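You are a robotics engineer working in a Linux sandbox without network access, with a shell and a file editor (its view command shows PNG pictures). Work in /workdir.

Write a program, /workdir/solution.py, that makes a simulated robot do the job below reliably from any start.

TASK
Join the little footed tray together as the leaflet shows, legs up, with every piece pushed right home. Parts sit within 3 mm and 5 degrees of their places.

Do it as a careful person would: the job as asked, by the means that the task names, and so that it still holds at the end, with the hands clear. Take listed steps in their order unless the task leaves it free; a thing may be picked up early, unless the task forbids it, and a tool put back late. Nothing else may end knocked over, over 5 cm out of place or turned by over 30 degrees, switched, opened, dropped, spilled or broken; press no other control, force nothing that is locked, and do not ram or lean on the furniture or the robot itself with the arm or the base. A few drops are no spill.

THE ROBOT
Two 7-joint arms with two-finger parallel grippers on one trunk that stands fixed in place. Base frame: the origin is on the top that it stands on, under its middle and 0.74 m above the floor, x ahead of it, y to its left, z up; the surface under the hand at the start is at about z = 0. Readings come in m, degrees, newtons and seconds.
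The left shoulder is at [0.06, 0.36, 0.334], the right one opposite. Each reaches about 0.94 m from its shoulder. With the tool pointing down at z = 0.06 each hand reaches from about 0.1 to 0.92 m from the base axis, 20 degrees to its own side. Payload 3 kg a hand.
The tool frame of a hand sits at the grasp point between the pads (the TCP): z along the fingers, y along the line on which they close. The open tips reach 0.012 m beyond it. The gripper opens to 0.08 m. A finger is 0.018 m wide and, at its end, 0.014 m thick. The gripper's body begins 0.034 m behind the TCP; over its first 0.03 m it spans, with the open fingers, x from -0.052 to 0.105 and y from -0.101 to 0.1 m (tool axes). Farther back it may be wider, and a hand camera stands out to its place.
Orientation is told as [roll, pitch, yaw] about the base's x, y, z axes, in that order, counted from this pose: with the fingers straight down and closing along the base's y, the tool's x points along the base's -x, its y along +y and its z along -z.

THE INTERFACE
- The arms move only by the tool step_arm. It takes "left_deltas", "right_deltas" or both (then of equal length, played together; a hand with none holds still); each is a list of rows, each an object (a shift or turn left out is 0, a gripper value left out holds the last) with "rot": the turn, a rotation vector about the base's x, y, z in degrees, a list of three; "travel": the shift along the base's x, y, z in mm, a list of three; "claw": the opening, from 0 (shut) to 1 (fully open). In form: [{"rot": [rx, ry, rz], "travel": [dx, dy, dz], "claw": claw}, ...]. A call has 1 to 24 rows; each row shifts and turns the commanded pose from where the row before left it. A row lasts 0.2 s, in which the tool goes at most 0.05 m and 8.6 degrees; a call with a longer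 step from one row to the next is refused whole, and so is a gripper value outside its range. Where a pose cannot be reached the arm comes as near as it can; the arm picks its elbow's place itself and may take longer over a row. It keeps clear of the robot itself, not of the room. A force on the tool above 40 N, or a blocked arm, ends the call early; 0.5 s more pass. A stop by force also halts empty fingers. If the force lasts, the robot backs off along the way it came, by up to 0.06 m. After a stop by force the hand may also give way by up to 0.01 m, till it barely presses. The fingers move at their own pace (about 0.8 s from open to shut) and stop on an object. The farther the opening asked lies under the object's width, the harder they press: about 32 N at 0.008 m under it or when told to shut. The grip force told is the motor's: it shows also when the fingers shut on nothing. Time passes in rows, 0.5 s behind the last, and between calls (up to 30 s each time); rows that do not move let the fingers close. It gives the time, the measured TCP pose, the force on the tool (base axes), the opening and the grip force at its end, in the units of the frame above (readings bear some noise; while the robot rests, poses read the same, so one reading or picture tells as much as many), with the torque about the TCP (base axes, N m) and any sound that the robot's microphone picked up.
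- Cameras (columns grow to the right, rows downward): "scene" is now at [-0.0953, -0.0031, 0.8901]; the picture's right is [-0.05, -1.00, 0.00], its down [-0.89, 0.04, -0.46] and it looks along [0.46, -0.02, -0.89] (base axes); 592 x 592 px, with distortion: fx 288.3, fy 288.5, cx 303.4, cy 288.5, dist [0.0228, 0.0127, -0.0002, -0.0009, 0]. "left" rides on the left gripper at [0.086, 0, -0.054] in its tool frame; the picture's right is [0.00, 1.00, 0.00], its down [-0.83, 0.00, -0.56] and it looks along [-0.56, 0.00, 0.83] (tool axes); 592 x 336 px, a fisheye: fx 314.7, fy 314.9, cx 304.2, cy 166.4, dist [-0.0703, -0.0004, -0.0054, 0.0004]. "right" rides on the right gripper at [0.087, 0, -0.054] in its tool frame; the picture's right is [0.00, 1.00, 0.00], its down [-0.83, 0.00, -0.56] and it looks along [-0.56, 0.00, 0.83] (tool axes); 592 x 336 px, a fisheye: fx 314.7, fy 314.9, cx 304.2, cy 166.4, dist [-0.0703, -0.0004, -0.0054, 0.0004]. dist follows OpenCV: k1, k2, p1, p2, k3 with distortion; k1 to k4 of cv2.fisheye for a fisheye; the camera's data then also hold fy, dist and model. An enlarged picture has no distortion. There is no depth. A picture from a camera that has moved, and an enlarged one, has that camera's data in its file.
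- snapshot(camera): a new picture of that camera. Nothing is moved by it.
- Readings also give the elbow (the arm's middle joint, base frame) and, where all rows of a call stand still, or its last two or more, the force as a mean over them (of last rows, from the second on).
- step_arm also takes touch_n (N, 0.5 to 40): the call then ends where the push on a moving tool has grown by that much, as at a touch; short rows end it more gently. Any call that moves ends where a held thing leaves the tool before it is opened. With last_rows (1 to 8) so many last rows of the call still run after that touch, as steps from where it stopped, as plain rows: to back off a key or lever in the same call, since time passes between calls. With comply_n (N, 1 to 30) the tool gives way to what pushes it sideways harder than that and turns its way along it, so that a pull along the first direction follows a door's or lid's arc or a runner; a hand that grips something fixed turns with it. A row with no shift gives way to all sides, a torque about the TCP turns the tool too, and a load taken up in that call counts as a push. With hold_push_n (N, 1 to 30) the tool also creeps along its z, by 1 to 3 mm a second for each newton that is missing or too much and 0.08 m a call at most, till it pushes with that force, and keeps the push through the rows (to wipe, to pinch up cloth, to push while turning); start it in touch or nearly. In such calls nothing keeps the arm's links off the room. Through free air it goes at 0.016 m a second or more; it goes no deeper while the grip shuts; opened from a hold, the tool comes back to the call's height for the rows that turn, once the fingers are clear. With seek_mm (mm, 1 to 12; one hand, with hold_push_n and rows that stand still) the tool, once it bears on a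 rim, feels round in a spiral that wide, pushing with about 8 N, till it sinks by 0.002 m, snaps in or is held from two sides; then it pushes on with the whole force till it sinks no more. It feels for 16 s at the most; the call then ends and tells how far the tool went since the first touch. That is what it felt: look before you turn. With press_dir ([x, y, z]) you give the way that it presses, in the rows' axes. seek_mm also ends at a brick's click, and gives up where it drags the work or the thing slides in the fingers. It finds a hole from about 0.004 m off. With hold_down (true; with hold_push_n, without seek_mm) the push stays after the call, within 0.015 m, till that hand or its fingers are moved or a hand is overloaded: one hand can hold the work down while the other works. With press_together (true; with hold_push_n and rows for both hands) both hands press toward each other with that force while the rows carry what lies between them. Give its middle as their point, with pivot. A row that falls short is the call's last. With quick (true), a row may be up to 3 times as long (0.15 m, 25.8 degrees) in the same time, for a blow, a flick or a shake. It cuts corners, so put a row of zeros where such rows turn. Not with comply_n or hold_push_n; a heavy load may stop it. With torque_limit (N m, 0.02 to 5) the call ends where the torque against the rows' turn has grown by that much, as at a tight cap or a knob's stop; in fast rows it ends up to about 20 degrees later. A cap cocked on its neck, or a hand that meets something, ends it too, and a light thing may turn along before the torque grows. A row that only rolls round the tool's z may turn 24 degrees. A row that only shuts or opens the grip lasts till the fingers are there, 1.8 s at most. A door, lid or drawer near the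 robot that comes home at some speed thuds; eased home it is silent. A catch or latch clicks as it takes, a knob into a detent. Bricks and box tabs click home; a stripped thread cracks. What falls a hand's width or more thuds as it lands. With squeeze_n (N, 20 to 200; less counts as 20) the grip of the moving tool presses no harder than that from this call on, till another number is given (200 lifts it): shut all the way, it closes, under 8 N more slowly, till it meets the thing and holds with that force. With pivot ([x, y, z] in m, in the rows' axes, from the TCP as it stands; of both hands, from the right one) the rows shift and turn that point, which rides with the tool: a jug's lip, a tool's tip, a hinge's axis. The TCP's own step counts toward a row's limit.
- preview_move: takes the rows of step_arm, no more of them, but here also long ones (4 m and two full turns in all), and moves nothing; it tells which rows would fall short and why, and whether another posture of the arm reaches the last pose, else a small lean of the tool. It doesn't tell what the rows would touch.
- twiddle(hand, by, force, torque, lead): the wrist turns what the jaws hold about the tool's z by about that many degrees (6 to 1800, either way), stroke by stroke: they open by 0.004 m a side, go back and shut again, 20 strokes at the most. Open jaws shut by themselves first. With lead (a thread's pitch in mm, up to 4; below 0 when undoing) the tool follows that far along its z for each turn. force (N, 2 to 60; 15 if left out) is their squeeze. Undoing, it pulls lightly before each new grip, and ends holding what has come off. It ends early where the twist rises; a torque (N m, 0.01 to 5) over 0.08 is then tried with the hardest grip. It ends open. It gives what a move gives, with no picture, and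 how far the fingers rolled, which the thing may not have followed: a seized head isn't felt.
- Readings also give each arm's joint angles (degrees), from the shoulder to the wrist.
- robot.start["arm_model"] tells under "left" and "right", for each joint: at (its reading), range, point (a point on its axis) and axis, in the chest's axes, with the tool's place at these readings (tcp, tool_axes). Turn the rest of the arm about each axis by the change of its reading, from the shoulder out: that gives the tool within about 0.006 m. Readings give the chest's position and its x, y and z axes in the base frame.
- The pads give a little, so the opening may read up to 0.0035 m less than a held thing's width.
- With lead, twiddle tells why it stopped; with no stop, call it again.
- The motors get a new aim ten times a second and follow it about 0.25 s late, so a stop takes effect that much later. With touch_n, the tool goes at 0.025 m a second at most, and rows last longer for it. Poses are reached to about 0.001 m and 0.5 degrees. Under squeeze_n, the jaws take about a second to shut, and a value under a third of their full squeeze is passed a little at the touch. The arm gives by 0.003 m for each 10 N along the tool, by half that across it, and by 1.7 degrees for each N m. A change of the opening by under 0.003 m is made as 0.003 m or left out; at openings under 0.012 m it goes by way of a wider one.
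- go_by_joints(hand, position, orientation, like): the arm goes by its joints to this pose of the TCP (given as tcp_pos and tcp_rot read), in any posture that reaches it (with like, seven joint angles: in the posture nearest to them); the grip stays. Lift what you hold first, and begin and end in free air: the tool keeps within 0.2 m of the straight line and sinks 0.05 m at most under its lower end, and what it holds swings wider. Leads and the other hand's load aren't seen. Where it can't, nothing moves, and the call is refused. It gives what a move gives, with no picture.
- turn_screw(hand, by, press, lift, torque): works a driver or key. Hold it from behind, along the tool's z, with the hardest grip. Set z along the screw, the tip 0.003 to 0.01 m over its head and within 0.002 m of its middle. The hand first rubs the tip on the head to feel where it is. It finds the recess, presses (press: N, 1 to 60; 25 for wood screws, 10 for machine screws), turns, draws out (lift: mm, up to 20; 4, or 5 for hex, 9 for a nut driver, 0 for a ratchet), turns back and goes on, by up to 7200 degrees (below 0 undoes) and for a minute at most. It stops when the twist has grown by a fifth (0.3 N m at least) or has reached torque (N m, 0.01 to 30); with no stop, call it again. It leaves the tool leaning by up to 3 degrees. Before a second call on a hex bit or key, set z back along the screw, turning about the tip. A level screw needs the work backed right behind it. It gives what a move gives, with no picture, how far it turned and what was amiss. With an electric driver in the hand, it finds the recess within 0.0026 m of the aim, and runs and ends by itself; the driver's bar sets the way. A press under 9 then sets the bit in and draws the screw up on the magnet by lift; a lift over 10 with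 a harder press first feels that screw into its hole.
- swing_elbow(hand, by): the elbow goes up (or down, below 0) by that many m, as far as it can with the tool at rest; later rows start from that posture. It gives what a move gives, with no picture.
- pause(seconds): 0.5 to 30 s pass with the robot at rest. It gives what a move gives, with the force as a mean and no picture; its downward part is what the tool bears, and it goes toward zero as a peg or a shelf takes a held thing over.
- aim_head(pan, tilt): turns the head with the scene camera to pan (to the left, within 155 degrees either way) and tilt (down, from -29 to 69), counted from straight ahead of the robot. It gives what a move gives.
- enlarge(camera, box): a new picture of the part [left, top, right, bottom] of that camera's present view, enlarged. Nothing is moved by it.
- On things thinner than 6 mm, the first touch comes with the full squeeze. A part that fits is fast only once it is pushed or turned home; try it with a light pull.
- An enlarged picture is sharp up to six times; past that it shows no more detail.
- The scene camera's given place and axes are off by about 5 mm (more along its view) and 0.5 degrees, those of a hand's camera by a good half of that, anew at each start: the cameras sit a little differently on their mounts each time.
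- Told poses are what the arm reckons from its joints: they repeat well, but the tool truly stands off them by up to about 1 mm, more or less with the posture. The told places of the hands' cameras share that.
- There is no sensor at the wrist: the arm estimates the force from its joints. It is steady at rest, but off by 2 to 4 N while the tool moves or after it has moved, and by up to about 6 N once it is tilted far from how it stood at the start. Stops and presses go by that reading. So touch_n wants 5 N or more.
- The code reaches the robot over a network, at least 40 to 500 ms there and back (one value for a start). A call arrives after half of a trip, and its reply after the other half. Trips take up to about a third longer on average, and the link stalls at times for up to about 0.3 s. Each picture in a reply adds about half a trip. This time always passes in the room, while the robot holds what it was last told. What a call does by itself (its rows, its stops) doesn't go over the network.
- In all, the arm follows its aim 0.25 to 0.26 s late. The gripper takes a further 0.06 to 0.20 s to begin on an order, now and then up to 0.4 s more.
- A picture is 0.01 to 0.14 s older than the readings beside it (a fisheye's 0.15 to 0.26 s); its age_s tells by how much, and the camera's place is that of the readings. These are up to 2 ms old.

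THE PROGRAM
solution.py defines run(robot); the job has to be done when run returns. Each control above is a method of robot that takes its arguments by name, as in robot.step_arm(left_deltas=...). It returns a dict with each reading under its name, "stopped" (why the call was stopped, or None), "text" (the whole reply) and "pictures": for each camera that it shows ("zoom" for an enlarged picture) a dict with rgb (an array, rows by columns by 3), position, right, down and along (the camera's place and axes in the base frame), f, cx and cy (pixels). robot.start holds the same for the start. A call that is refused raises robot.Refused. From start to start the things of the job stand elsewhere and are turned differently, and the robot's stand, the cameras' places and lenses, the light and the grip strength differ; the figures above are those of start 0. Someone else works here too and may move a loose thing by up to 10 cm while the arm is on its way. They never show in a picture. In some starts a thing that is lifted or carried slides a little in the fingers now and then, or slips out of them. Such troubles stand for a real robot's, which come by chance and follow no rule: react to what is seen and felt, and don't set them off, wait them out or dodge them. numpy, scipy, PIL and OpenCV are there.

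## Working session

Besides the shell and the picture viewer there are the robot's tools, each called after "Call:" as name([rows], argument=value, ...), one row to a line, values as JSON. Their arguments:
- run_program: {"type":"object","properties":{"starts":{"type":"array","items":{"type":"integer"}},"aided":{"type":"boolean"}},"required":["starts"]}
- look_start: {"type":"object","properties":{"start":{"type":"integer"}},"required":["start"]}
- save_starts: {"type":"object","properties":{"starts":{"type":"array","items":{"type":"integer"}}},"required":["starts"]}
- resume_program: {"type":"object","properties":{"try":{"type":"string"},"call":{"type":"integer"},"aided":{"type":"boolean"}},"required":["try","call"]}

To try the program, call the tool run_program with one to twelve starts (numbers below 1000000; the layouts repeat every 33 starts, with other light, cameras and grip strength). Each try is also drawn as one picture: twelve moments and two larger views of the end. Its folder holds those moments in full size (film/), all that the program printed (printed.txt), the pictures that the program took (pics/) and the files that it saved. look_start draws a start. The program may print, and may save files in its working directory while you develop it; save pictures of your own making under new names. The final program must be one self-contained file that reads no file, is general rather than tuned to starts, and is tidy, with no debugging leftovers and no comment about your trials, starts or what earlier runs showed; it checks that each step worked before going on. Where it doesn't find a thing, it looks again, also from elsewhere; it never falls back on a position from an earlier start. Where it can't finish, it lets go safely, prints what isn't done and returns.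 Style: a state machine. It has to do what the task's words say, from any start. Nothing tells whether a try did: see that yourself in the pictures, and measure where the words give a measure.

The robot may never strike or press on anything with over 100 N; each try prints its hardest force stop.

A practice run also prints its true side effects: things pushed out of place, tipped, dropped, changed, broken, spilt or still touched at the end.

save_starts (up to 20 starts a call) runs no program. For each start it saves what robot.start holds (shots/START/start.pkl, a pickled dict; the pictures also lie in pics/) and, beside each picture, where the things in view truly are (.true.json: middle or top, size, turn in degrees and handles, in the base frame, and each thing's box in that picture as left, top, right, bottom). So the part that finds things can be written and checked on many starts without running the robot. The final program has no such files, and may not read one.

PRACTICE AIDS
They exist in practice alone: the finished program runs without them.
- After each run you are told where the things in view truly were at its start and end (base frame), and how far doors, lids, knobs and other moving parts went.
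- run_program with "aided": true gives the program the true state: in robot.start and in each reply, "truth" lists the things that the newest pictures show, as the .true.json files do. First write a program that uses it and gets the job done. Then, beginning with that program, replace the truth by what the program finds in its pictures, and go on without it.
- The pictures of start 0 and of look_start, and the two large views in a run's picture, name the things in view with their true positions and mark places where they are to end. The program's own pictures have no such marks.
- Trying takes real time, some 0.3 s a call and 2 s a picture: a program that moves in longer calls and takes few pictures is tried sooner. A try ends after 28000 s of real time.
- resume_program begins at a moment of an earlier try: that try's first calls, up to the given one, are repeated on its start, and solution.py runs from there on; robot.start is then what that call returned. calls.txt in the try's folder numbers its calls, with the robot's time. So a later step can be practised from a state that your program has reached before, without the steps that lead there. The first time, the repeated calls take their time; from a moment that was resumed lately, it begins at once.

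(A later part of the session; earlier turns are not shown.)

```bash
cd /workdir; cat src/g_states.py
```

```text
# ---------------------------------------------------------------------------------------------
# The job, as a state machine: each state does one step, checks it and returns the next state
# ---------------------------------------------------------------------------------------------

MAX_SETBACKS = 40
# How far a thing that stays level, any piece (x along it) and a held piece (tool axes) may be
# off: most likely, and after a small push or slide.
LEVEL_DOUBTS = np.array([[0.8, 0.8, 0.6, 0.1, 0.1, 0.25], [5, 5, 0.8, 0.15, 0.15, 2.5]])
PIECE_DOUBTS = np.array([[0.8, 0.8, 0.7, 0.15, 0.1, 0.1], LOOSE_DOUBT])
GRIP_DOUBTS = np.array([[0.5, 0.4, 0.5, 0.1, 0.1, 0.1], [5, 0.5, 5, 0.5, 5, 0.5]])
# Where to aim, try after try, when a piece lands beside its joint: along and across the camera's view.
PROBES = ((0, 0), (1.3, 0), (-1.3, 0), (0, 0), (0, 1.3), (0, -1.3), (2.8, 0), (-2.8, 0),
          (1.5, 1.8), (-1.5, -1.8), (1.5, -1.8), (-1.5, 1.8))
AHEAD = np.array([500.0, 0.0, 0.0])
SPOTS = [np.array([x, y, 20.0]) for x in (330, 620) for y in (-560, -280, 0, 280, 560)]


class Assembler:
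    def __init__(self, robot):
        self.rig, self.bench = Rig(robot), Bench()
        self.job = self.seat = self.focus = self.leads = None
        self.setbacks = self.looks = self.misses = 0

    def run(self):
        state = self.survey
        while state:
            try:
                state = state()
            except Trouble as trouble:
                print(f'Setback: {trouble}.')
                self.setbacks += 1
                state = self.recover if self.setbacks < MAX_SETBACKS else self.finish

    # Getting about.

    def route(self, arm, start, goal):
        """Stops on the lowest clear way from one tool pose to another."""
        load = arm.held
        obstacles = [thing for thing in self.bench.obstacles(load) if thing is not TABLE]
        for height in np.arange(0 if load else SAFE_HEIGHT, PARK_HEIGHT + 60, 20):
            stops = [raised(start, height), raised(goal, height)]
            tools = np.array(stops[:1] + arm.way(stops[0], stops[1:], 30))
            if ((not load or clearance(load.shape, tools @ arm.grip, obstacles + [TABLE]) > TRAVEL_ROOM)
                    and clearance(fingers_shape(60), tools, obstacles) > TRAVEL_ROOM
                    and arm.room(tools, obstacles) > TRAVEL_ROOM):
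                break
        else:
            stops = [raised(start, 330), raised(goal, 330)]
        stops = [stop for before, stop in zip([start] + stops, stops + [goal]) if apart(before, stop).max() > 0.01]
        return stops or [goal]

    def travel(self, arm, goal, opening=None):
        arm.go(self.route(arm, arm.aim, goal), opening)

    def park(self, *arms):
        for arm in arms:
            if not arm.held and not arm.parked:
                self.travel(arm, arm.home, FULL_OPENING)
                if arm.swivel > 15:
                    arm.straighten()

    def can_go(self, arm, *stops):
        """Gets the other hand out of the way and tells whether this one reaches the stops."""
        self.park(self.rig.other(arm))
        return arm.reaches(self.route(arm, arm.aim, stops[0]) + list(stops[1:]))

    # Looking.

    def look_around(self, point, distance=420.0, count=3, arm=None):
        """Views of a point from several directions, by the hand that gets round it best."""
        arms = sorted(self.rig.arms, key=lambda a: abs(np.linalg.norm((point - a.shoulder)[:2]) - 480))
        views = []
        for arm in [arm] if arm else arms:
            self.park(*[arm] * (arm.swivel > MAX_SWIVEL))
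            for tool in self.bench.viewpoints(arm, point, distance, count):
                if self.can_go(arm, tool):
                    self.travel(arm, tool, FULL_OPENING)
                    views.append(self.rig.hand_view(arm))
            if views:
                break
        return views

    def find(self, name, shape, likely):
        """Hunts for a standing thing with the head's camera, and then spot by spot with the hands'."""
        def views():
            self.park(*self.rig.arms)
            yield self.rig.scene_view(likely, 450)
            yield self.rig.scene_view()
            for spot in sorted(SPOTS, key=lambda spot: np.linalg.norm(spot - likely)):
                yield from self.look_around(spot, 460, 1)

        thing = Thing(name, shape, np.eye(4))
        for view in views():
            if hunt([view], thing, self.bench.things(), likely, 750) > (SEEN if self.setbacks else CLEAR):
                return thing
        raise Trouble(f'a {name} is not found')

    def tray_view(self):
        """The head camera's close view of the tray, aligned to it."""
        view = self.rig.scene_view(self.bench.panel.middle + 70 * Z, 190)
        error = CameraError(view.shot_error, (1.5, 1.5, 1.5, 0.02, 0.02, 0.1))
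        refine([view], self.bench.tray(), self.bench.things(), [error], (2.5, 1.5, 0.8))
        return view

    def locate(self, views, things, doubts, frame=None):
        """Follows things; if the fit is not clear, hunts around for a better one. Tells whether they are seen."""
        first = things[0]
        quality = follow(views, things, self.bench.things(), doubts, frame)
        if quality < CLEAR:
            rival = Piece(first.kind, first.pose) if isinstance(first, Piece) else Thing('', merged(things), first.pose)
            if hunt(views, rival, self.bench.things(*things), first.middle, 160) > max(SEEN, quality + 0.08):
                move_together(things, rival.pose)
                return True
        return quality > FAINT

    def locate_standing(self, views, things):
        move_together(things, levelled(things[0].pose))
        return self.locate(views, things, LEVEL_DOUBTS)

    def locate_piece(self, views, piece):
        return self.locate(views, [piece], PIECE_DOUBTS, piece.pose @ lengthwise(piece))

    def locate_held(self, views, arm, doubts):
        """Measures how the piece sits in the fingers, where it may have slid or swung."""
        piece = arm.held
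        quality = follow(views, [piece], self.bench.things(), doubts, arm.pose)
        if quality < CLEAR:
            needed = max(SEEN, quality + 0.08)
            for pitch, sink in itertools.product((0, -15, 15, -30, 30, -50, 50, -75, 75), (0, 12)):
                rival = Piece(piece.kind, shift(z=-sink) @ arm.pose @ turn(Y, pitch) @ arm.grip)
                rival_quality = track(views, [rival], self.bench.things(piece), 1.5 * doubts[-1], arm.pose)
                if rival_quality > needed:
                    piece.pose, quality, needed = rival.pose, rival_quality, rival_quality
        arm.note_grip()
        return quality > FAINT

    def review(self, views, centre):
        """Checks each thing that the views show well, and hunts around the centre for lost pieces."""
        bench = self.bench
        stocks = [stock for stock in map(bench.stocked, bench.boards) if len(stock) > 1]
        for things in [bench.tray()] + stocks:
            if exposure(views, things[0], bench.things()) > 0.7:
                self.locate_standing(views, things)
        for piece in bench.pieces:
            if not piece.lost and exposure(views, piece, bench.things()) > 0.6:
                piece.lost = not self.locate_piece(views, piece)
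                bench.book(piece)
        for piece in sorted(bench.lost(), key=lambda piece: -np.ptp(piece.shape.corners, axis=0).max()):
            rivals = [Piece(piece.kind, where) for where in [piece.pose] + bench.vacancies(piece.kind)]
            qualities = [hunt(views, rivals[0], bench.things(), centre, 260)]
            qualities += [track(views, [rival], bench.things(), PIECE_DOUBTS[0]) for rival in rivals[1:]]
            if max(qualities) > SEEN:
                piece.pose, piece.lost = rivals[np.argmax(qualities)].pose, False
                bench.book(piece)

    def leads_to(self, piece):
        """Spots where a lost piece may lie: what the head's camera suggests, then all of the table."""
        spots = sorted(SPOTS, key=lambda spot: np.linalg.norm(spot - piece.middle))
        for spot in [piece.middle * [1, 1, 0]] + spots:
            self.park(*self.rig.arms)
            rival = Piece(piece.kind, piece.pose)
            if hunt([self.rig.scene_view(spot, 220)], rival, self.bench.things(), spot, 260) > SEEN:
                yield rival.middle
        yield from spots

    # The states: finding out where things are.

    def survey(self):
        """Finds the leaflet's stand, the panel and the two boards."""
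        rig, bench = self.rig, self.bench
        for arm in rig.arms:
            arm.go([raised(arm.aim, PARK_HEIGHT), arm.home], FULL_OPENING)
        leaflet = Thing('leaflet', LEAFLET, np.eye(4))
        for point in (None, 0.4 * AHEAD):
            if not bench.leaflet and hunt([rig.scene_view(point, 400)], leaflet, [], 0.6 * AHEAD, 750) > SEEN:
                bench.leaflet = leaflet
        bench.panel = self.find('panel', PANEL, AHEAD)
        bench.boards.append(self.find('board', LOADED_BOARD, bench.panel.middle))
        bench.boards.append(self.find('board', LOADED_BOARD, 2 * bench.panel.middle - bench.boards[0].middle))
        return self.calibrate

    def calibrate(self):
        """Adjusts the cameras' mounts and the standing things to views from all cameras, and finds the pieces."""
        rig, bench = self.rig, self.bench
        self.park(*rig.arms)
        whole, views = rig.scene_view(), [rig.scene_view(bench.panel.middle, 480)]
        centres = [transform(board.pose, np.array([0, 35, 10])) for board in bench.boards]
        looks = [self.look_around(centre) for centre in centres]
        views += sum(looks, [])
        for arm in rig.arms:
            if not any(view.mount_error is arm.mount_error for view in views):
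                views += self.look_around(bench.panel.middle, arm=arm)
        things = [bench.panel] + bench.boards
        adjust(views, things, bench.things(), [rig.scene_error] + [arm.mount_error for arm in rig.arms])
        if min(agreement(views, [thing], bench.things()) for thing in things) < FAINT:
            raise Trouble('the pictures do not agree')
        if bench.leaflet:
            track([whole], [bench.leaflet], bench.things(), STANDING_DOUBT)
        for board in bench.boards:
            board.shape = BOARD
            bench.pieces += [Piece(kind, board.pose @ where) for kind in LEAFLET_ORDER for where in kind.shelf]
        for board, look, centre in zip(bench.boards, looks, centres):
            bench.pieces.append(Piece(RUNNER, board.pose @ RUNNER_REST, lost=True))
            self.review(look, centre)
        return self.choose

    def search(self):
        """Looks closely at the spot in doubt."""
        centre = self.focus * [1, 1, 0] + 20 * Z
        self.review(self.look_around(centre), centre)
        return self.choose

    def sweep(self):
        """Follows the next lead to a lost piece."""
        self.focus = next(self.leads, None)
        return self.finish if self.focus is None else self.search

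    # The states: taking a piece.

    def choose(self):
        """Picks the next piece in the leaflet's order, and the hand and the grasp for it."""
        bench, arms = self.bench, self.rig.arms
        kind = bench.next_kind()
        if kind is None:
            return self.inspect
        for piece in bench.lost(kind):
            self.leads = self.leads or self.leads_to(piece)
            return self.sweep
        self.leads = None
        self.park(*[arm for arm in arms if arm.swivel > MAX_SWIVEL])
        pieces = bench.strays()[:1] or bench.loose(kind)
        for job in bench.jobs(arms, pieces):
            if self.can_go(job.arm, stand_off(job.grasp.tool), job.grasp.tool):
                self.job = job
                return self.approach
        self.focus = pieces[0].middle
        raise Trouble(f'no hand can take a {pieces[0].name}')

    def approach(self):
        """Stops short of the piece and looks where exactly it is."""
        arm, piece, grasp, _ = self.job
        self.focus, expected = piece.middle, piece.pose
        piece.failures += 1
        self.travel(arm, stand_off(grasp.tool), FULL_OPENING)
        piece.lost = not self.locate([self.rig.hand_view(arm)], [piece], LEVEL_DOUBTS)
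        if piece.lost or (apart(expected @ lengthwise(piece), piece.pose @ lengthwise(piece)) > (2.5, 4)).any():
            self.focus = piece.middle
            raise Trouble(f'the {piece.name} is not where it was')
        self.job = self.job._replace(grasp=grasp._replace(tool=piece.pose @ inverse(expected) @ grasp.tool))
        return self.grasp

    def grasp(self):
        """Takes the piece and lifts it; one that already sits in its joint is only pressed home."""
        arm, piece, grasp, _ = self.job
        arm.go([stand_off(grasp.tool)], grasp.opening)
        self.close_on(arm, piece, grasp)
        self.looks = self.misses = 0
        self.seat = self.bench.seat_of(piece, piece.kind.bite)
        if self.seat:
            return self.press
        if arm.feel(shift(z=20) @ arm.aim, force=12):
            raise Trouble(f'the {piece.name} does not come up')
        return self.carry

    def close_on(self, arm, piece, grasp):
        """Goes in from the stand-off and shuts the fingers, which square the piece up between them."""
        if arm.feel(grasp.tool) and apart(arm.pose, grasp.tool)[0] > 3:
            raise Trouble(f'the fingers met something on the way to the {piece.name}')
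        arm.set_opening(0)
        if not -3.5 < arm.gap - grasp.hold.width < 6:
            arm.set_opening(grasp.opening)
            raise Trouble(f'the fingers missed the {piece.name}')
        arm.held, arm.hold = piece, grasp.hold
        arm.note_grip()
        point, axis = transform(arm.grip, grasp.hold.point), arm.grip[:3, :3] @ grasp.hold.axis
        aligned = axis * [0, 1, 1] if arm.askew else np.sign(axis[1]) * Y
        arm.grip = shift(*point * [1, 0, 1]) @ swing(axis, aligned) @ shift(*-point) @ arm.grip
        piece.pose = arm.pose @ arm.grip

    def let_go(self, arm):
        arm.held = None
        arm.set_opening(arm.gap + 14)
        arm.feel(arm.aim @ shift(z=-35), force=15)
        arm.go([arm.aim @ shift(z=-45)], FULL_OPENING)

    # The states: joining a piece.

    def hover_pose(self, height):
        """The tool's pose that holds the piece that high above its seat."""
        return self.bench.panel.pose @ shift(z=height) @ self.seat.goal @ inverse(self.job.arm.grip)

    def height_left(self):
        middle = self.job.piece.shape.middle
        return (self.job.piece.middle - transform(self.bench.panel.pose @ self.seat.goal, middle))[2]

    def carry(self):
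        """Brings the held piece over a seat, or to whatever detour it needs."""
        arm, piece, _, place = self.job
        if piece.kind is not self.bench.next_kind() or self.looks > len(PROBES) + 4:
            return self.set_down
        for self.seat in itertools.islice(self.bench.placements(arm, piece, arm.grip, arm.gap, place), 4):
            hover = raised(self.hover_pose(piece.kind.entry + 20), SAFE_HEIGHT)
            if not arm.askew and self.can_go(arm, hover, self.hover_pose(0)):
                self.job = self.job._replace(place=self.seat.place)
                self.travel(arm, hover)
                return self.line_up
        return self.hand_over

    def line_up(self):
        """Measures the held piece and the tray in one picture."""
        arm, piece = self.job.arm, self.job.piece
        self.focus, before = self.bench.panel.middle, self.hover_pose(0)
        self.looks += 1
        views = [self.rig.hand_view(arm)]
        if not self.locate_standing(views, self.bench.tray()):
            raise Trouble('the tray is not where it was')
        if not self.locate_held(views + [self.tray_view()], arm, GRIP_DOUBTS):
            self.looks += 4
            raise Trouble(f'the {piece.name} is not in the fingers as it was')
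        return self.carry if (apart(before, self.hover_pose(0)) > (4, 2.5)).any() else self.insert

    def insert(self):
        """Lowers the piece into its joint by feel."""
        arm, piece = self.job.arm, self.job.piece
        panel, entry = self.bench.panel.pose, piece.kind.entry
        along, across = PROBES[self.misses % len(PROBES)]
        probe = shift(*turn(Z, heading(arm.pose[:3, :3] @ HAND_CAMERA_AXIS))[:3, :3] @ (along, across, 0))
        above, lined_up = (probe @ self.hover_pose(entry + height) for height in (12, 3))
        # A leg comes down a little outside its corner, to pass the aprons' ends.
        leeway = shift(*panel[:3, :3] @ (np.sign(self.seat.goal[:3, 3]) * [2.5, 2.5, 0] * (piece.kind is LEG)))
        arm.go([leeway @ raised(above, arm.aim[2, 3])])
        if not arm.feel(leeway @ above):
            arm.go([above, lined_up], step=5.0)
            lag = difference(piece.pose, lined_up @ arm.grip) * [1, 1, 0, 0, 0, 1]
            lined_up = displaced(lined_up @ arm.grip, 0.7 * lag) @ inverse(arm.grip)
            arm.play([lined_up], pressing=True)
            arm.feel(shift(z=-entry - 4.5) @ lined_up, step=2.0 if entry < 20 else 3.0, force=9)
        return self.press if self.height_left() < piece.kind.bite else self.withdraw

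    def press(self):
        """Pushes the piece right home."""
        arm = self.job.arm
        if self.height_left() > 2.0:
            arm.feel(shift(z=-self.height_left() - 5) @ arm.aim, step=2.0, force=20)
        if self.height_left() > 2.5:
            return self.withdraw
        arm.play(line_between(arm.aim, shift(z=-3) @ arm.aim, 1.0), pressing=True)
        return self.release

    def withdraw(self):
        """Lifts a piece that did not go in, for another try."""
        arm, piece = self.job.arm, self.job.piece
        self.misses += 1
        arm.feel(shift(z=max(piece.kind.entry - self.height_left(), 0) + 8) @ arm.aim, force=15)
        if arm.empty:
            raise Trouble(f'the {piece.name} slipped out')
        return self.carry

    def release(self):
        """Lets go, backs off and looks whether the piece sits right home."""
        arm, piece = self.job.arm, self.job.piece
        arm.play(line_between(arm.aim, arm.pose, 2.0), pressing=True)
        self.let_go(arm)
        self.focus, piece.pose = self.bench.panel.middle, self.bench.panel.pose @ self.seat.goal
        piece.place = self.seat.place
        views = [self.rig.hand_view(arm)]
        seen = self.locate_standing(views, self.bench.tray()) and self.locate_piece(views + [self.tray_view()], piece)
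        self.bench.book(piece)
        if not seen or piece.place is None:
            raise Trouble(f'the {piece.name} does not look home')
        print(f'Joined a {piece.name}.')
        return self.choose

    # The states: detours and setbacks.

    def hand_over(self):
        """Passes the piece to the other hand, which takes it the way it has to go in."""
        giver, piece = self.job.arm, self.job.piece
        taker = self.rig.other(giver)
        ways = [] if giver.askew else self.bench.handovers(giver, taker, piece, giver.grip, giver.gap)
        for where, grasp in itertools.islice(ways, 6):
            waiting = grasp.tool @ shift(z=-90)
            if self.can_go(giver, where @ inverse(giver.grip)) and self.can_go(taker, waiting, grasp.tool):
                break
        else:
            return self.set_down
        self.looks += 3
        self.travel(giver, where @ inverse(giver.grip))
        self.travel(taker, waiting, FULL_OPENING)
        views = [self.rig.hand_view(giver), self.rig.hand_view(taker)]
        if not self.locate_held(views, giver, GRIP_DOUBTS + [1, 1, 1, 3, 1, 1]):
            raise Trouble(f'the {piece.name} is not in the fingers as it was')
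        grasp = grasp._replace(tool=piece.pose @ inverse(where) @ grasp.tool)
        taker.go([grasp.tool @ shift(z=-60)], grasp.opening)
        self.close_on(taker, piece, grasp)
        self.job = Job(taker, piece, grasp, None)
        self.let_go(giver)
        self.park(giver)
        return self.carry

    def set_down(self):
        """Lays the held piece on a free spot."""
        arm, piece = self.job.arm, self.job.piece
        for tool in itertools.islice(self.bench.free_spots(arm, piece, arm.grip, arm.gap), 5):
            if self.can_go(arm, shift(z=70) @ tool, tool):
                self.travel(arm, shift(z=70) @ tool)
                arm.feel(shift(z=-4) @ tool, step=4.0, force=6)
                self.let_go(arm)
                self.focus = piece.middle
                return self.search
        raise Trouble(f'there is no spot for the {piece.name}')

    def recover(self):
        """After a setback: backs the empty hands off, and looks again."""
        for arm in self.rig.arms:
            if arm.held and arm.empty:
                self.focus, arm.held.lost, arm.held = arm.held.middle, True, None
            if not arm.held and arm.pose[2, 3] < 300:
                arm.feel(arm.aim @ shift(z=-50), force=20)
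        if not self.bench.pieces:
            self.bench = Bench()
            return self.survey
        return self.step_aside if any(arm.held for arm in self.rig.arms) else self.search

    def step_aside(self):
        """Takes the held piece back over where it came from, so that the head's camera sees the tray."""
        arm = self.job.arm
        self.park(self.rig.other(arm))
        arm.feel(raised(arm.aim, SAFE_HEIGHT + 50), force=15)
        self.travel(arm, raised(self.job.grasp.tool, SAFE_HEIGHT + 50))
        self.locate_standing([self.rig.scene_view(self.bench.panel.middle, 300)], self.bench.tray())
        return self.carry

    def inspect(self):
        """Looks at the whole tray from three sides."""
        self.focus = self.bench.panel.middle
        self.review(self.look_around(self.focus + 50 * Z, 380), self.focus)
        return self.choose if self.bench.next_kind() else self.finish

    def finish(self):
        """Lays down what is still held, takes the hands away and reports."""
        for arm in self.rig.arms:
            with suppress(Trouble):
                if arm.held:
                    self.set_down()
            with suppress(Trouble):
                self.park(arm)
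        joined = Counter(piece.kind for piece in self.bench.pieces if piece.place is not None)
        missing = [f'{len(kind.places) - joined[kind]} x {kind.name}' for kind in LEAFLET_ORDER
                   if joined[kind] < len(kind.places)]
        print('Not joined: ' + ', '.join(missing) if missing else 'The tray is joined.')


def run(robot):
    Assembler(robot).run()
```

```bash
cd /workdir; cat src/f_plan.py
```

```text
# ---------------------------------------------------------------------------------------------
# Planning: which hand takes which piece, how, and where to
# ---------------------------------------------------------------------------------------------

MAX_STRAIN = 1.15
SAFE_HEIGHT = 155.0  # of the tool: its fingers are then above every piece, wherever it stands
PALM_ROOM, FINGER_ROOM, TRAVEL_ROOM = 4.0, 1.2, 18.0

Grasp = namedtuple('Grasp', 'cost tool hold opening')
Seat = namedtuple('Seat', 'place goal')  # the goal is the piece's pose in the panel's frame
Job = namedtuple('Job', 'arm piece grasp place')
Handover = namedtuple('Handover', 'where grasp')  # the piece's pose in the air; the taker's grasp there


def raised(frame, height):
    return shift(z=max(height - frame[2, 3], 0)) @ frame


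def stand_off(tool):
    """Where the hand stops to look before it goes in along its own axis."""
    return tool @ shift(z=-np.clip((SAFE_HEIGHT - tool[2, 3]) / max(-tool[2, 2], 0.3), 70, 170))


def grasps(kind, where):
    """Ways to take a piece at this pose from above, whether or not there is room for them."""
    found = []
    for hold, sign in itertools.product(kind.holds, (1, -1)):
        closing = sign * where[:3, :3] @ hold.axis
        slope = abs(90 - angle_between(closing, Z))
        if slope > 50:
            continue
        for ease in (0, 0.35, 0.7, 1) if slope > 4 else (0,):
            across = unit(closing * [1, 1, 1 - ease])
            down = unit(across * across[2] - Z)
            upright = pose(transform(where, hold.point), np.c_[np.cross(across, down), across, down])
            blind = hold.point[0] * (where[:3, 0] @ upright[:3, 0]) < 0
            found += [Grasp(hold.cost + blind + abs(pitch) / 150 + ease * slope / 30,
                            upright @ turn(Y, pitch), hold, hold.width + 20)
                      for pitch in (0, -15, 15, -30, 30, -45, 45, -58, 58)]
    return found


def fitted_in(arm, grasp, piece, obstacles):
    """The grasp as deep and as wide open as there is room for; None if there is none."""
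    reach = ((transform(piece.pose, piece.shape.corners) - grasp.tool[:3, 3]) @ grasp.tool[:3, 2]).min()
    near = [thing for thing in obstacles if clearance(fingers_shape(50), grasp.tool, [thing]) < 60]
    for back in np.arange(0, min(FINGER_TIP - 5 - reach, 14) + 0.1, 1.0):
        tool = grasp.tool @ shift(z=-back)
        if clearance(fingers_shape(grasp.hold.width), tool, near) < FINGER_ROOM:
            continue
        way_in = [tool @ shift(z=-distance) for distance in (0, 15, 35, 60, 100)]
        for spare in (20, 13, 8):
            if clearance(fingers_shape(grasp.hold.width + spare), way_in, near) >= FINGER_ROOM:
                way_out = [shift(z=height) @ tool for height in (30, 70, 130)]
                if min(arm.room(way_in + way_out, obstacles), arm.room(way_in, [piece])) < PALM_ROOM:
                    return None
                return grasp._replace(cost=grasp.cost + (20 - spare) / 40, tool=tool, opening=grasp.hold.width + spare)
    return None


def has_room(arm, tool, width, obstacles):
    """Whether the hand can come down to this pose and open there."""
    way = [shift(z=height) @ tool for height in (0, 20, 45, 80, 130)]
    return (clearance(fingers_shape(round(width) + 14), way, obstacles) >= FINGER_ROOM
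            and arm.room(way, obstacles) >= PALM_ROOM)


def lift_strain(arm, tools):
    """The strain at the tool poses and above them, whichever is more."""
    return np.maximum(arm.strain(tools), arm.strain(shift(z=110) @ tools))


def meeting_poses(giver, taker, giver_tool, taker_tool):
    """Poses in the air for a piece with two tools on it (given in its frame), easiest first."""
    wrists = [transform(tool, -200 * Z) for tool in (giver_tool, taker_tool)]
    up = unit(-giver_tool[:3, 2] - taker_tool[:3, 2])
    leftward = unit(np.cross(np.cross(up, (wrists[0] - wrists[1]) * giver.sign), up))
    frame = pose((giver_tool[:3, 3] + taker_tool[:3, 3]) / 2, np.c_[np.cross(leftward, up), leftward, up])
    poses = np.array([shift(x, y, z) @ turn(Z, yaw) @ inverse(frame) for x in (560, 480, 400) for y in (-90, 0, 90)
                      for z in (230, 330) for yaw in (-25, 0, 25)])
    strains = np.maximum(giver.strain(poses @ giver_tool), taker.strain(poses @ taker_tool))
    return [poses[n] for n in np.argsort(strains + poses[:, 2, 3] / 2000) if strains[n] < 0.8]


def hands_part(giver_tool, giver_gap, taker_tool, taker_gap):
    """Whether two hands on one piece keep clear of each other, also on their ways in and out."""
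    for tool, gap, other, other_gap in ((giver_tool, giver_gap, taker_tool, taker_gap),
                                        (taker_tool, taker_gap, giver_tool, giver_gap)):
        way = [tool @ shift(z=-distance) for distance in (0, 20, 45, 80)]
        still = [Thing('palm', PALM, other), Thing('fingers', fingers_shape(round(other_gap)), other)]
        if min(clearance(shape, way, still) for shape in (PALM, fingers_shape(round(gap)))) < 6:
            return False
    return True


class Bench:
    """What is known to be where, and what follows from it for the hands."""

    def __init__(self):
        self.panel, self.boards, self.leaflet, self.pieces = None, [], None, []

    def things(self, *without):
        everything = [self.panel, self.leaflet] + self.boards + [p for p in self.pieces if not p.lost]
        return [thing for thing in everything if thing and thing not in without]

    def obstacles(self, *without):
        return self.things(*without) + [TRUNK, TABLE]

    def tray(self):
        return [self.panel] + [piece for piece in self.pieces if piece.place is not None]

    def stocked(self, board):
        """The board with the pieces that are still on their stands."""
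        return [board] + [piece for piece in self.loose()
                          if any(coincide(piece, piece.pose, board.pose @ where, 4, 8) for where in piece.kind.shelf)]

    def lost(self, kind=None):
        return [piece for piece in self.pieces if piece.lost and kind in (None, piece.kind)]

    def strays(self):
        """The loose pieces that lie on the tray."""
        space = Thing('tray', TRAY_SPACE, self.panel.pose)
        return [piece for piece in self.loose() if clearance(piece.shape, piece.pose, [space]) < 0]

    def loose(self, kind=None):
        return [p for p in self.pieces if p.place is None and not p.lost and kind in (None, p.kind)]

    def seats(self, kind):
        taken = [piece.place for piece in self.pieces if piece.kind is kind]
        return [Seat(place, where @ spin) for place, where in enumerate(kind.places) if place not in taken
                for spin in kind.symmetries]

    def vacancies(self, kind):
        """The poses of the free places."""
        return [self.panel.pose @ seat.goal for seat in self.seats(kind)[::len(kind.symmetries)]]

    def next_kind(self):
        return next((kind for kind in LEAFLET_ORDER if self.seats(kind)), None)

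    def misfit(self, piece):
        """The seat nearest to where the piece is, and how far its worst corner is from there."""
        kind, local = piece.kind, inverse(self.panel.pose) @ piece.pose
        seats = [Seat(place, where @ spin) for place, where in enumerate(kind.places) for spin in kind.symmetries]
        errors = [transform(local, kind.shape.corners) - transform(seat.goal, kind.shape.corners) for seat in seats]
        best = int(np.argmin([np.linalg.norm(error, axis=1).max() for error in errors]))
        return seats[best], errors[best]

    def seat_of(self, piece, height):
        """The seat whose joint the piece is in, with no corner more than that height above home."""
        seat, errors = self.misfit(piece)
        inside = np.linalg.norm(errors[:, :2], axis=1).max() < 5.0 and -3.5 < errors[:, 2].max() < height
        return seat if inside and not piece.lost else None

    def book(self, piece):
        """Notes whether the piece is joined: that is, whether it sits right home in a place."""
        seat, piece.place = self.seat_of(piece, 1.8), None
        if seat:
            piece.place, piece.pose = seat.place, self.panel.pose @ seat.goal

    def burden(self, piece):
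        """Another loose piece that is in the way of lifting this one."""
        lifted = [shift(z=height) @ piece.pose for height in (6, 15, 30)]
        return next((other for other in self.loose() if other is not piece
                     and clearance(piece.shape, lifted, [other]) < -1.5), None)

    def seat_strains(self, arm, kind, grips):
        """The free seats, the tool's pose at each for each grip, and the strain there."""
        seats = self.seats(kind)
        tools = self.panel.pose @ np.array([seat.goal for seat in seats]) @ inverse(grips)[:, None]
        return seats, tools, lift_strain(arm, tools)

    def placements(self, arm, piece, grip, width, preferred=None):
        """The seats that a piece can be brought to with this grip, best first."""
        seats, (tools,), (strains,) = self.seat_strains(arm, piece.kind, [grip])
        costs = strains + [0.6 * (seat.place != preferred) for seat in seats]
        return (seats[n] for n in np.argsort(costs)
                if strains[n] < MAX_STRAIN and has_room(arm, tools[n], width, self.obstacles(piece)))

    def ranked_grasps(self, arms, pieces):
        """(cost, arm, piece, grasp, place) for taking a piece to a place in one go, cheapest first."""
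        options, table = [], np.full((len(pieces), len(pieces[0].kind.places)), 9.0)
        for (row, piece), arm in itertools.product(enumerate(pieces), arms):
            ways = grasps(piece.kind, piece.pose)
            tools = np.array([grasp.tool for grasp in ways])
            seats, ends, strains = self.seat_strains(arm, piece.kind, inverse(tools) @ piece.pose)
            at_piece = lift_strain(arm, tools)[:, None]
            costs = strains + at_piece + np.array([[grasp.cost] for grasp in ways]) + 0.3 * piece.failures
            costs += np.linalg.norm(ends[..., :3, 3] - tools[:, None, :3, 3], axis=2) / 1000
            costs += np.abs(tools[:, None, :3, 0] - ends[..., :3, 0]).sum(2) / 30 + lean(ends) / 70
            for way, number in np.argwhere(np.maximum(strains, at_piece) < MAX_STRAIN):
                place = seats[number].place
                options.append((costs[way, number], row, place, arm, ways[way]))
                table[row, place] = min(table[row, place], costs[way, number])
        shares = set(zip(*linear_sum_assignment(table ** 2)))
        options = [(cost + 0.6 * ((row, place) not in shares), arm, pieces[row], grasp, place)
                   for cost, row, place, arm, grasp in options]
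        return sorted(options, key=lambda option: option[0])

    def any_grasps(self, arms, pieces):
        """Jobs that only take one of the pieces up, easiest first."""
        options = [(lift_strain(arm, grasp.tool), arm, piece, grasp)
                   for arm in arms for piece in pieces for grasp in grasps(piece.kind, piece.pose)]
        for strain, arm, piece, grasp in sorted(options, key=lambda option: option[0] + option[3].cost):
            grasp = strain < MAX_STRAIN and fitted_in(arm, grasp, piece, self.obstacles(piece))
            if grasp:
                yield Job(arm, piece, grasp, None)

    def jobs(self, arms, pieces):
        """Feasible ways to go on with one of the pieces: straight to its seat, else by a detour."""
        free, tested = [piece for piece in pieces if not self.burden(piece)], set()
        for _, arm, piece, grasp, place in self.ranked_grasps(arms, free) if free else []:
            if (arm, id(grasp)) not in tested:
                tested.add((arm, id(grasp)))
                grasp = fitted_in(arm, grasp, piece, self.obstacles(piece))
                if grasp and any(self.placements(arm, piece, inverse(grasp.tool) @ piece.pose, grasp.hold.width)):
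                    yield Job(arm, piece, grasp, place)
        for job in itertools.islice(self.any_grasps(arms, free), 12):
            grip = inverse(job.grasp.tool) @ job.piece.pose
            if any(self.handovers(job.arm, arms[job.arm is arms[0]], job.piece, grip, job.grasp.hold.width)):
                yield job
        yield from itertools.islice(self.any_grasps(arms, [self.burden(piece) or piece for piece in pieces]), 6)

    def handovers(self, giver, taker, piece, grip, width):
        """Ways to pass a piece to the other hand such that this one can bring it to a seat."""
        options = []
        for seat in self.seats(piece.kind):
            where = self.panel.pose @ seat.goal
            for grasp in grasps(piece.kind, where):
                strain = lift_strain(taker, grasp.tool)
                if strain < MAX_STRAIN and grasp.cost < 1:
                    options.append((strain + grasp.cost + lean(grasp.tool) / 70, inverse(where) @ grasp.tool, grasp, where))
        for _, local, grasp, where in sorted(options, key=lambda option: option[0]):
            if (not hands_part(inverse(grip), width + 14, local, grasp.opening)
                    or clearance(PALM, local, [Thing('piece', piece.shape, np.eye(4))]) < PALM_ROOM
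                    or not has_room(taker, where @ local, grasp.hold.width, self.obstacles(piece))):
                continue
            for meeting in meeting_poses(giver, taker, inverse(grip), local)[:12]:
                tools = ((giver, meeting @ inverse(grip)), (taker, meeting @ local))
                if all(arm.room([tool, tool @ shift(z=-90)], self.obstacles(piece)) > TRAVEL_ROOM for arm, tool in tools):
                    yield Handover(meeting, grasp._replace(tool=meeting @ local))
                    break

    def free_spots(self, arm, piece, grip, width):
        """Tool poses that lay a held piece on the table, between the things that stand on it."""
        standing = np.concatenate([transform(t.pose, t.shape.corners)[:, :2] for t in [self.panel] + self.boards])
        table = cv2.convexHull(np.r_[standing, [(60, -360), (60, 360)]].astype(np.float32))
        lowest = transform(piece.pose, piece.shape.corners)[:, 2].min()
        spots = np.array([shift(x, y, -lowest) @ turn(Z, yaw) @ shift(*-piece.middle[:2]) @ piece.pose
                          for x in range(150, 760, 25) for y in range(-600, 601, 25) for yaw in range(-90, 90, 30)])
        costs = lift_strain(arm, spots @ inverse(grip)) + np.linalg.norm(spots[:, :2, 3] - piece.middle[:2], axis=1) / 500
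        others = [thing for thing in self.obstacles(piece) if thing is not TABLE]
        for where in spots[np.argsort(costs)[:2500]]:
            corners, tool = transform(where, piece.shape.corners), where @ inverse(grip)
            if (all(cv2.pointPolygonTest(table, (x, y), False) > 0 for x, y, _ in corners)
                    and clearance(piece.shape, where, others) > 22 and lift_strain(arm, tool) < 0.7
                    and has_room(arm, tool, width + 20, others) and arm.room([tool], [TABLE]) > PALM_ROOM):
                yield tool

    def viewpoints(self, arm, point, distance, count=3):
        """Tool poses from which the hand's camera sees a point, from directions far apart."""
        found = []
        for yaw in range(0, 360, 15):
            tool = shift(*point) @ turn(Z, yaw) @ TOOL_DOWN @ shift(*-(HAND_CAMERA + distance * HAND_CAMERA_AXIS))
            eye = transform(tool, HAND_CAMERA)
            walls = [thing for thing in (self.leaflet, TRUNK) if thing]
            if (arm.strain(tool) < 0.5 and cast(eye, unit(point - eye)[None], walls)[0][0] > distance
                    and min(arm.room([tool], self.obstacles()),
                            clearance(fingers_shape(80), tool, self.obstacles())) > TRAVEL_ROOM):
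                found.append(tool)
        found.sort(key=lambda tool: arm.polar(tool)[5])
        chosen = [found[int(n)] for n in np.unique(np.linspace(0, len(found) - 1, count).round())] if found else []
        ends = [abs(arm.polar(tool)[5] - arm.polar(arm.aim)[5]) for tool in chosen]
        return chosen[::-1] if chosen and ends[-1] < ends[0] else chosen
```

```bash
cd /workdir; cat src/e_arm.py src/z_dev.py
```

```text
# ---------------------------------------------------------------------------------------------
# The arms and cameras
# ---------------------------------------------------------------------------------------------

MAX_ROWS = 24
FAST, CARRY, GUARDED = 42.0, 30.0, 12.0  # mm for each row
PARK_HEIGHT = 420.0
PARK_JOINTS = [-58, -17, 0, 128, 0, 70, 0]  # the posture there with the elbow upright
MAX_SWIVEL = 40.0
STICTION = np.array([0.55, 0.55, 0.55, 0.35, 0.35, 0.35])  # how far a free tool may rest off its aim


class Trouble(Exception):
    """A step did not work out."""


def lean(tools):
    """How far the tools point away from straight down."""
    return np.degrees(np.arccos(np.clip(-tools[..., 2, 2], -1, 1)))


def limb(start, end, thickness):
    length = np.linalg.norm(end - start)
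    return Thing('arm', Shape([block(thickness, thickness, -50, length + 50, tone=VAGUE)]),
                 shift(*start) @ swing(Z, end - start))


def line_between(start, end, step):
    """Poses along the straight way, at most a step and 8 degrees apart."""
    distance, angle = apart(start, end)
    count = int(max(distance / step, angle / 8)) + 1
    return [displaced(start, difference(start, end) * (k + 1) / count) for k in range(count)]


def rows_through(start, poses):
    steps = [difference(first, second) for first, second in zip([start] + poses, poses)]
    return [{'travel': step[:3].tolist(), 'rot': step[3:].tolist()} for step in steps]


class Arm:
    def __init__(self, rig, side):
        start = rig.robot.start
        self.rig, self.side, self.sign = rig, side, 1 if side == 'left' else -1
        self.shoulder = np.add(start['chest position'], start['arm_model'][side]['point'][0]) * 1000
        self.mount_error = np.zeros(6)
        self.held = self.hold = self.grip = None  # the piece in the fingers, how, and its pose in the tool frame
        self.read(start)
        self.aim = self.pose
        self.camera = (inverse(self.pose) @ camera_pose(start['pictures'][side]))[:3, 3]
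        self.home = self.from_polar([430, 58 * self.sign, PARK_HEIGHT, 0, 0, 0])

    def read(self, reply):
        axes = Rotation.from_euler('xyz', reply[f'{self.side}_tcp_rot'], degrees=True).as_matrix()
        self.pose = pose(np.array(reply[f'{self.side}_tcp_pos']) * 1000, axes) @ TOOL_DOWN
        self.elbow = np.array(reply[f'{self.side}_elbow']) * 1000
        self.gap = reply[f'{self.side}_finger_gap'] * 1000
        self.swivel = abs(reply[f'{self.side}_joint angles'][2])  # of the elbow, out of its upright plane
        if self.held:
            self.held.pose = self.pose @ self.grip

    def note_grip(self):
        self.grip = inverse(self.pose) @ self.held.pose

    @property
    def empty(self):
        return self.gap < 4.0

    @property
    def askew(self):
        """Whether the held piece is wedged between the fingers by its edges."""
        return self.gap > self.hold.width + 1.0

    @property
    def parked(self):
        return (apart(self.pose, self.home) < 5).all()

    # What the arm can reach, and the room it takes.

    def wrist_frames(self, tools):
        """The tool frames turned about their z so that x points to the shoulder."""
        frames = np.array(tools)
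        frames[..., :3, 1] = unit(np.cross(frames[..., :3, 2], self.shoulder - frames[..., :3, 3]))
        frames[..., :3, 0] = np.cross(frames[..., :3, 1], frames[..., :3, 2])
        return frames

    def strain(self, tools):
        """0 for a comfortable tool pose; about 1 where the arm comes to its limits."""
        tools = np.asarray(tools)
        wrists = self.wrist_frames(tools)
        stretch = np.linalg.norm((wrists @ np.r_[WRIST_CENTRE, 1])[..., :3] - self.shoulder, axis=-1)
        cosine, sine = ((tools[..., :3, 0] * wrists[..., :3, axis]).sum(-1) for axis in (0, 1))
        twist = wrapped(45 * self.sign - heading((cosine, sine)))
        nearness = np.linalg.norm(tools[..., :2, 3] - self.shoulder[:2], axis=-1)
        excess = [(stretch - 600) / 105, (340 - stretch) / 120, (np.abs(twist) - 120) / 38,
                  (380 - nearness) / 170, lean(tools) / 100]
        return (np.maximum(excess, 0) ** 2).sum(0)

    def room(self, tools, things):
        """The least room around the hand and the wrist, without the fingers, at the tool poses."""
        return min(clearance(PALM, tools, things), clearance(WRIST, self.wrist_frames(tools), things))

    def fingers(self):
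        return Thing('fingers', fingers_shape(round(self.gap)), self.pose)

    def body(self):
        wrist = self.wrist_frames(self.pose)
        return [self.fingers(), Thing('palm', PALM, self.pose), Thing('wrist', WRIST, wrist),
                limb(self.shoulder, self.elbow, 140),
                limb(self.elbow, transform(wrist, WRIST_CENTRE), 130)]

    # Ways. Long ones go round the shoulder, which keeps the last joint within its range.

    def polar(self, tool):
        """Radius, bearing and height of the tool, its lean (two numbers) and its twist."""
        offset = tool[:3, 3] - self.shoulder
        local = turn(Z, -heading(offset)) @ tool @ TOOL_DOWN
        tilt = swing(Z, local[:3, 2])
        twist = wrapped(heading(tilt[:3, :3].T @ local[:3, 0]), -45 * self.sign)
        return np.r_[np.linalg.norm(offset[:2]), heading(offset), tool[2, 3], difference(np.eye(4), tilt)[3:5], twist]

    def from_polar(self, values):
        radius, bearing, height, lean_x, lean_y, twist = values
        return (shift(*self.shoulder[:2]) @ turn(Z, bearing) @ shift(radius, 0, height)
                @ motion(np.array([0, 0, 0, lean_x, lean_y, 0])) @ turn(Z, twist) @ TOOL_DOWN)

    def way(self, start, stops, step):
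        poses = []
        for end in stops:
            if (apart(start, end) < (170, 15)).all():
                poses += line_between(start, end, step)
            else:
                first, last = self.polar(start), self.polar(end)
                change = last - first
                length = np.linalg.norm([change[0], np.radians(change[1]) * max(first[0], last[0]), change[2]])
                angle = abs(change[1] + change[5]) + np.linalg.norm(change[3:5])
                for share in np.linspace(0, 1, int(max(length / step, angle / 7.8)) + 2)[1:]:
                    poses += line_between(poses[-1] if poses else start, self.from_polar(first + change * share), 49)
            start = end
        return poses

    def reaches(self, stops):
        """Asks the robot whether the arm can go through these poses from where it stands."""
        poses, start = [], self.aim
        for end in stops:
            fine = self.way(start, [end], FAST)
            poses, start = poses + fine[::-max(6, len(fine) // 4)][::-1], end
        try:
            reply = self.rig.robot.preview_move(**{f'{self.side}_deltas': rows_through(self.aim, poses)})
        except self.rig.robot.Refused:
            return False
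        return 'fall short' not in reply['text']

    # Moving.

    def play(self, poses, opening=None, pressing=False, **options):
        """Sends the tool through the poses; gives the reason if it was stopped, else None."""
        for first in range(0, len(poses), MAX_ROWS):
            part, start = poses[first:first + MAX_ROWS], self.aim
            rows = rows_through(start, part)
            if opening is not None:
                rows[0]['claw'] = float(np.clip(opening / FULL_OPENING, 0, 1))
            stopped = self.rig.call('step_arm', **{f'{self.side}_deltas': rows}, **options)['stopped']
            self.aim = part[-1]
            if stopped:
                self.aim = min(line_between(start, part[-1], 0.2), key=lambda p: apart(p, self.pose).sum())
            if stopped or not pressing:
                self.aim = displaced(self.pose, np.clip(difference(self.pose, self.aim), -STICTION, STICTION))
            if stopped:
                return stopped
        return None

    def go(self, stops, opening=None, step=None):
        """A move through free air that ends at rest."""
        for _ in range(2):
            poses = self.way(self.aim, stops, step or (CARRY if self.held else FAST))
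            stopped = self.play(poses + poses[-1:] * 2, opening)
            if stopped:
                raise Trouble(f'the {self.side} arm was stopped: {stopped}')
            if (apart(self.pose, stops[-1]) < (2.0, 1.2)).all():
                return
            stops = stops[-1:]
        raise Trouble(f'the {self.side} arm fell short')

    def feel(self, goal, step=GUARDED, force=8.0, opening=None):
        """A slow straight move that ends at a touch; tells whether it was stopped."""
        return self.play(line_between(self.aim, goal, step), opening, touch_n=force) is not None

    def set_opening(self, opening):
        self.play([self.aim] * 2, opening)

    def straighten(self):
        """Puts the elbow of the parked arm upright; over many moves it wanders to one side."""
        angles = Rotation.from_matrix((self.home @ TOOL_DOWN)[:3, :3]).as_euler('xyz', degrees=True)
        self.rig.call('go_by_joints', hand=self.side, position=(self.home[:3, 3] / 1000).tolist(),
                      orientation=angles.tolist(), like=PARK_JOINTS)
        self.aim = self.pose


class Rig:
    """The robot's controls, with both arms' readings kept up to date."""

    def __init__(self, robot):
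        self.robot = robot
        self.arms = [Arm(self, side) for side in ('left', 'right')]
        self.scene_error = np.zeros(6)
        self.lenses = dict(robot.start['pictures'])
        self.scene_pose = camera_pose(self.lenses['scene'])

    def call(self, control, **arguments):
        try:
            reply = getattr(self.robot, control)(**arguments)
        except self.robot.Refused as refusal:
            raise Trouble(f'{control} was refused: {refusal}') from refusal
        if 'left_tcp_pos' in reply:
            for arm in self.arms:
                arm.read(reply)
        return reply

    def other(self, arm):
        return self.arms[arm is self.arms[0]]

    def picture(self, camera, box=None):
        if box is None:
            return self.call('snapshot', camera=camera)['pictures'][camera]
        return self.call('enlarge', camera=camera, box=[int(n) for n in box])['pictures']['zoom']

    def hand_view(self, arm):
        """The enlarged middle of a hand camera's picture, once the arm is at rest."""
        height, width = self.lenses[arm.side]['rgb'].shape[:2]
        box = [(width - height) / 2, 0, (width + height) / 2, height]
        self.call('pause', seconds=0.5)
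        view = View(self.picture(arm.side, box), arm.mount_error, [arm.fingers(), TRUNK] + self.other(arm).body())
        view.told[:3, 3] = transform(arm.pose, arm.camera)  # keeps the camera rigid with the tool's reading
        return view

    def scene_view(self, point=None, radius=200.0):
        """The scene camera's whole picture, or the part around a point."""
        box, lens = None, self.lenses['scene']
        if point is not None:
            local, size = transform(inverse(self.scene_pose), point), lens['rgb'].shape[0]
            half = np.clip(lens['f'] * radius / local[2], size / 12, size / 2)
            middle = np.clip(local[:2] / local[2] * lens['f'] + (lens['cx'], lens['cy']), half, size - half)
            box = np.r_[middle - half, middle + half]
        return View(self.picture('scene', box), self.scene_error,
                    [TRUNK] + [part for arm in self.arms for part in arm.body()])


# ======== development hooks (not part of the final program) ========
import pickle, time, traceback, builtins
np.set_printoptions(precision=1, suppress=True, linewidth=200)
LOG = dict(pics=[], events=[])
DEV = {}
def _d(T):
    return '%s %s' % (T[:3, 3].round(1), Rotation.from_matrix(T[:3, :3]).as_euler('xyz', degrees=True).round(1))
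def _world(A):
    b = A.bench
    return [(t.name, t.pose.copy(), getattr(t, 'place', None), getattr(t, 'lost', False), t.shape is LOADED_BOARD) for t in [b.panel, b.leaflet] + b.boards + b.pieces if t]
def _wrap(obj, name, after):
    f = getattr(obj, name)
    def g(*a, **k):
        r = f(*a, **k); after(r, *a, **k); return r
    setattr(obj, name, g)
def _hooks(A):
    rig = A.rig; G = globals(); n = [0]
    def pic(p, camera, box=None):
        LOG['pics'].append(dict(camera=camera, box=box, picture=p, state=DEV.get('state'), world=_world(A), mounts=[a.mount_error.copy() for a in rig.arms] + [rig.scene_error.copy()],
            arms=[(a.pose, a.gap, a.elbow, a.held and A.bench.pieces.index(a.held), a.grip) for a in rig.arms], truth=DEV.get('truth')))
        print('   pic', len(LOG['pics']) - 1, camera)
    _wrap(rig, 'picture', pic)
    def call(r, control, **k):
        n[0] += 1
        if r.get('truth'): DEV['truth'] = r['truth']
        if 'clock' in r: DEV['clock'] = r['clock']
        if control == 'step_arm':
            a = rig.arms['right_deltas' in k]
            known = ('clock', 'left_', 'right_', 'chest', 'head')
            extra = [l for l in r['text'].split('\n') if l and not l.startswith(known) and 'joints allow a turn' not in l]
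            if 'touch_n' in k or extra or DEV.get('state') in ('insert', 'grasp'):
                print('    %s %s F%s gap %.1f j%s %s' % (a.side[0], _d(a.pose @ TOOL_DOWN), np.array(r[a.side + '_force']), a.gap, np.array(r[a.side + '_joint angles'])[:3].round().astype(int), ' | '.join(extra)[:170]))
            if DEV.get('state') == 'insert' and a.held: print('      off', difference(A.bench.panel.pose @ A.seat.goal, a.held.pose).round(2).tolist(), 'view', round(heading(a.pose[:3, :3] @ HAND_CAMERA_AXIS)))
            for l in extra:
                if 'leant' in l or 'heard' in l: DEV['notes'].append('%.0f %s' % (r['clock'], l))
        if control == 'go_by_joints': print('    straighten', k['hand'], r[k['hand'] + '_joint angles'], r['stopped'])
    _wrap(rig, 'call', call)
    for a in rig.arms:
        _wrap(a, 'reaches', lambda r, stops, a=a: r or print('   unreachable', a.side, [a.polar(s).round() for s in stops], a.strain(stops).round(2)))
    tr = G['track']
    def track(views, things, scenery, doubt, frame=None):
        t = things[0]; f = shift(*t.middle) if frame is None else frame; p = t.pose
        q = tr(views, things, scenery, doubt, frame)
        if not DEV.get('hunting'): print('   track', t.name, len(things), 'q %.2f' % q, difference(np.eye(4), inverse(f) @ t.pose @ inverse(p) @ f), 'sd', doubt[0])
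        return q
    G['track'] = track
    hu = G['hunt']
    def hunt(views, thing, *a, **k):
        DEV['hunting'] = 1; t0 = time.time(); q = hu(views, thing, *a, **k); DEV['hunting'] = 0
        print('   hunt', thing.name, 'q %.2f' % q, _d(thing.pose @ lengthwise(thing)), '%.1fs' % (time.time() - t0)); return q
    G['hunt'] = hunt
    _wrap(A, 'calibrate', lambda r, *a: print('   mounts', [np.round(m, 2).tolist() for m in [x.mount_error for x in rig.arms] + [rig.scene_error]]))
    def mis(r, piece):
        if np.abs(r[1]).max() < 15: print('   misfit', piece.name, 'xy %.1f z %.1f..%.1f' % (np.linalg.norm(r[1][:, :2], axis=1).max(), r[1][:, 2].min(), r[1][:, 2].max()))
    _wrap(Bench, 'misfit', lambda r, b, piece: mis(r, piece))
    _wrap(A, 'insert', lambda r: print('   height left %.1f' % A.height_left()))
    for name in STATES:
        def mk(name, f):
            def g(*a):
                DEV['state'] = name; j = A.job
                print('[%s] t=%.0f cpu=%.0f' % (name, DEV.get('clock', 0), time.process_time() - DEV['t0']), ('%s %s cost %.2f open %d place %s' % (j.arm.side, j.piece.name, j.grasp.cost, j.grasp.opening, j.place)) if name == 'approach' else '')
                if DEV.get('stop') and DEV['stop'](A, name): return None
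                return f(*a)
            return g
        if hasattr(A, name): setattr(A, name, mk(name, getattr(A, name)))
STATES = 'survey calibrate sweep press withdraw step_aside drag search choose approach grasp carry line_up insert release hand_over set_down recover inspect finish find_tray nudge'.split()
def run(robot):
    DEV.clear(); DEV['notes'] = []; DEV['t0'] = time.process_time(); LOG['pics'].clear()
    out = open('log.txt', 'w'); tail = []
    def pr(*a, **k):
        s = ' '.join(str(x) for x in a); out.write(s + '\n'); out.flush()
        if s.startswith(('Setback', 'Not', 'The tray', 'Traceback')): tail.append(s)
    globals()['print'] = pr
    globals()['MAX_SETBACKS'] = globals().get('_MAX', 6)
    A = Assembler(robot); _hooks(A); globals().get('_setup', lambda A: 0)(A)
    try:
        A.run()
    except Exception:
        pr(traceback.format_exc())
    LOG['world'] = _world(A); LOG['start'] = dict(robot.start)
    pickle.dump(LOG, open('log.pkl', 'wb'))
    builtins.print('\n'.join([t[:90] if t[0] == 'S' else t for t in tail[:4] + tail[4:][-2:]] + DEV['notes'][:3]))
```

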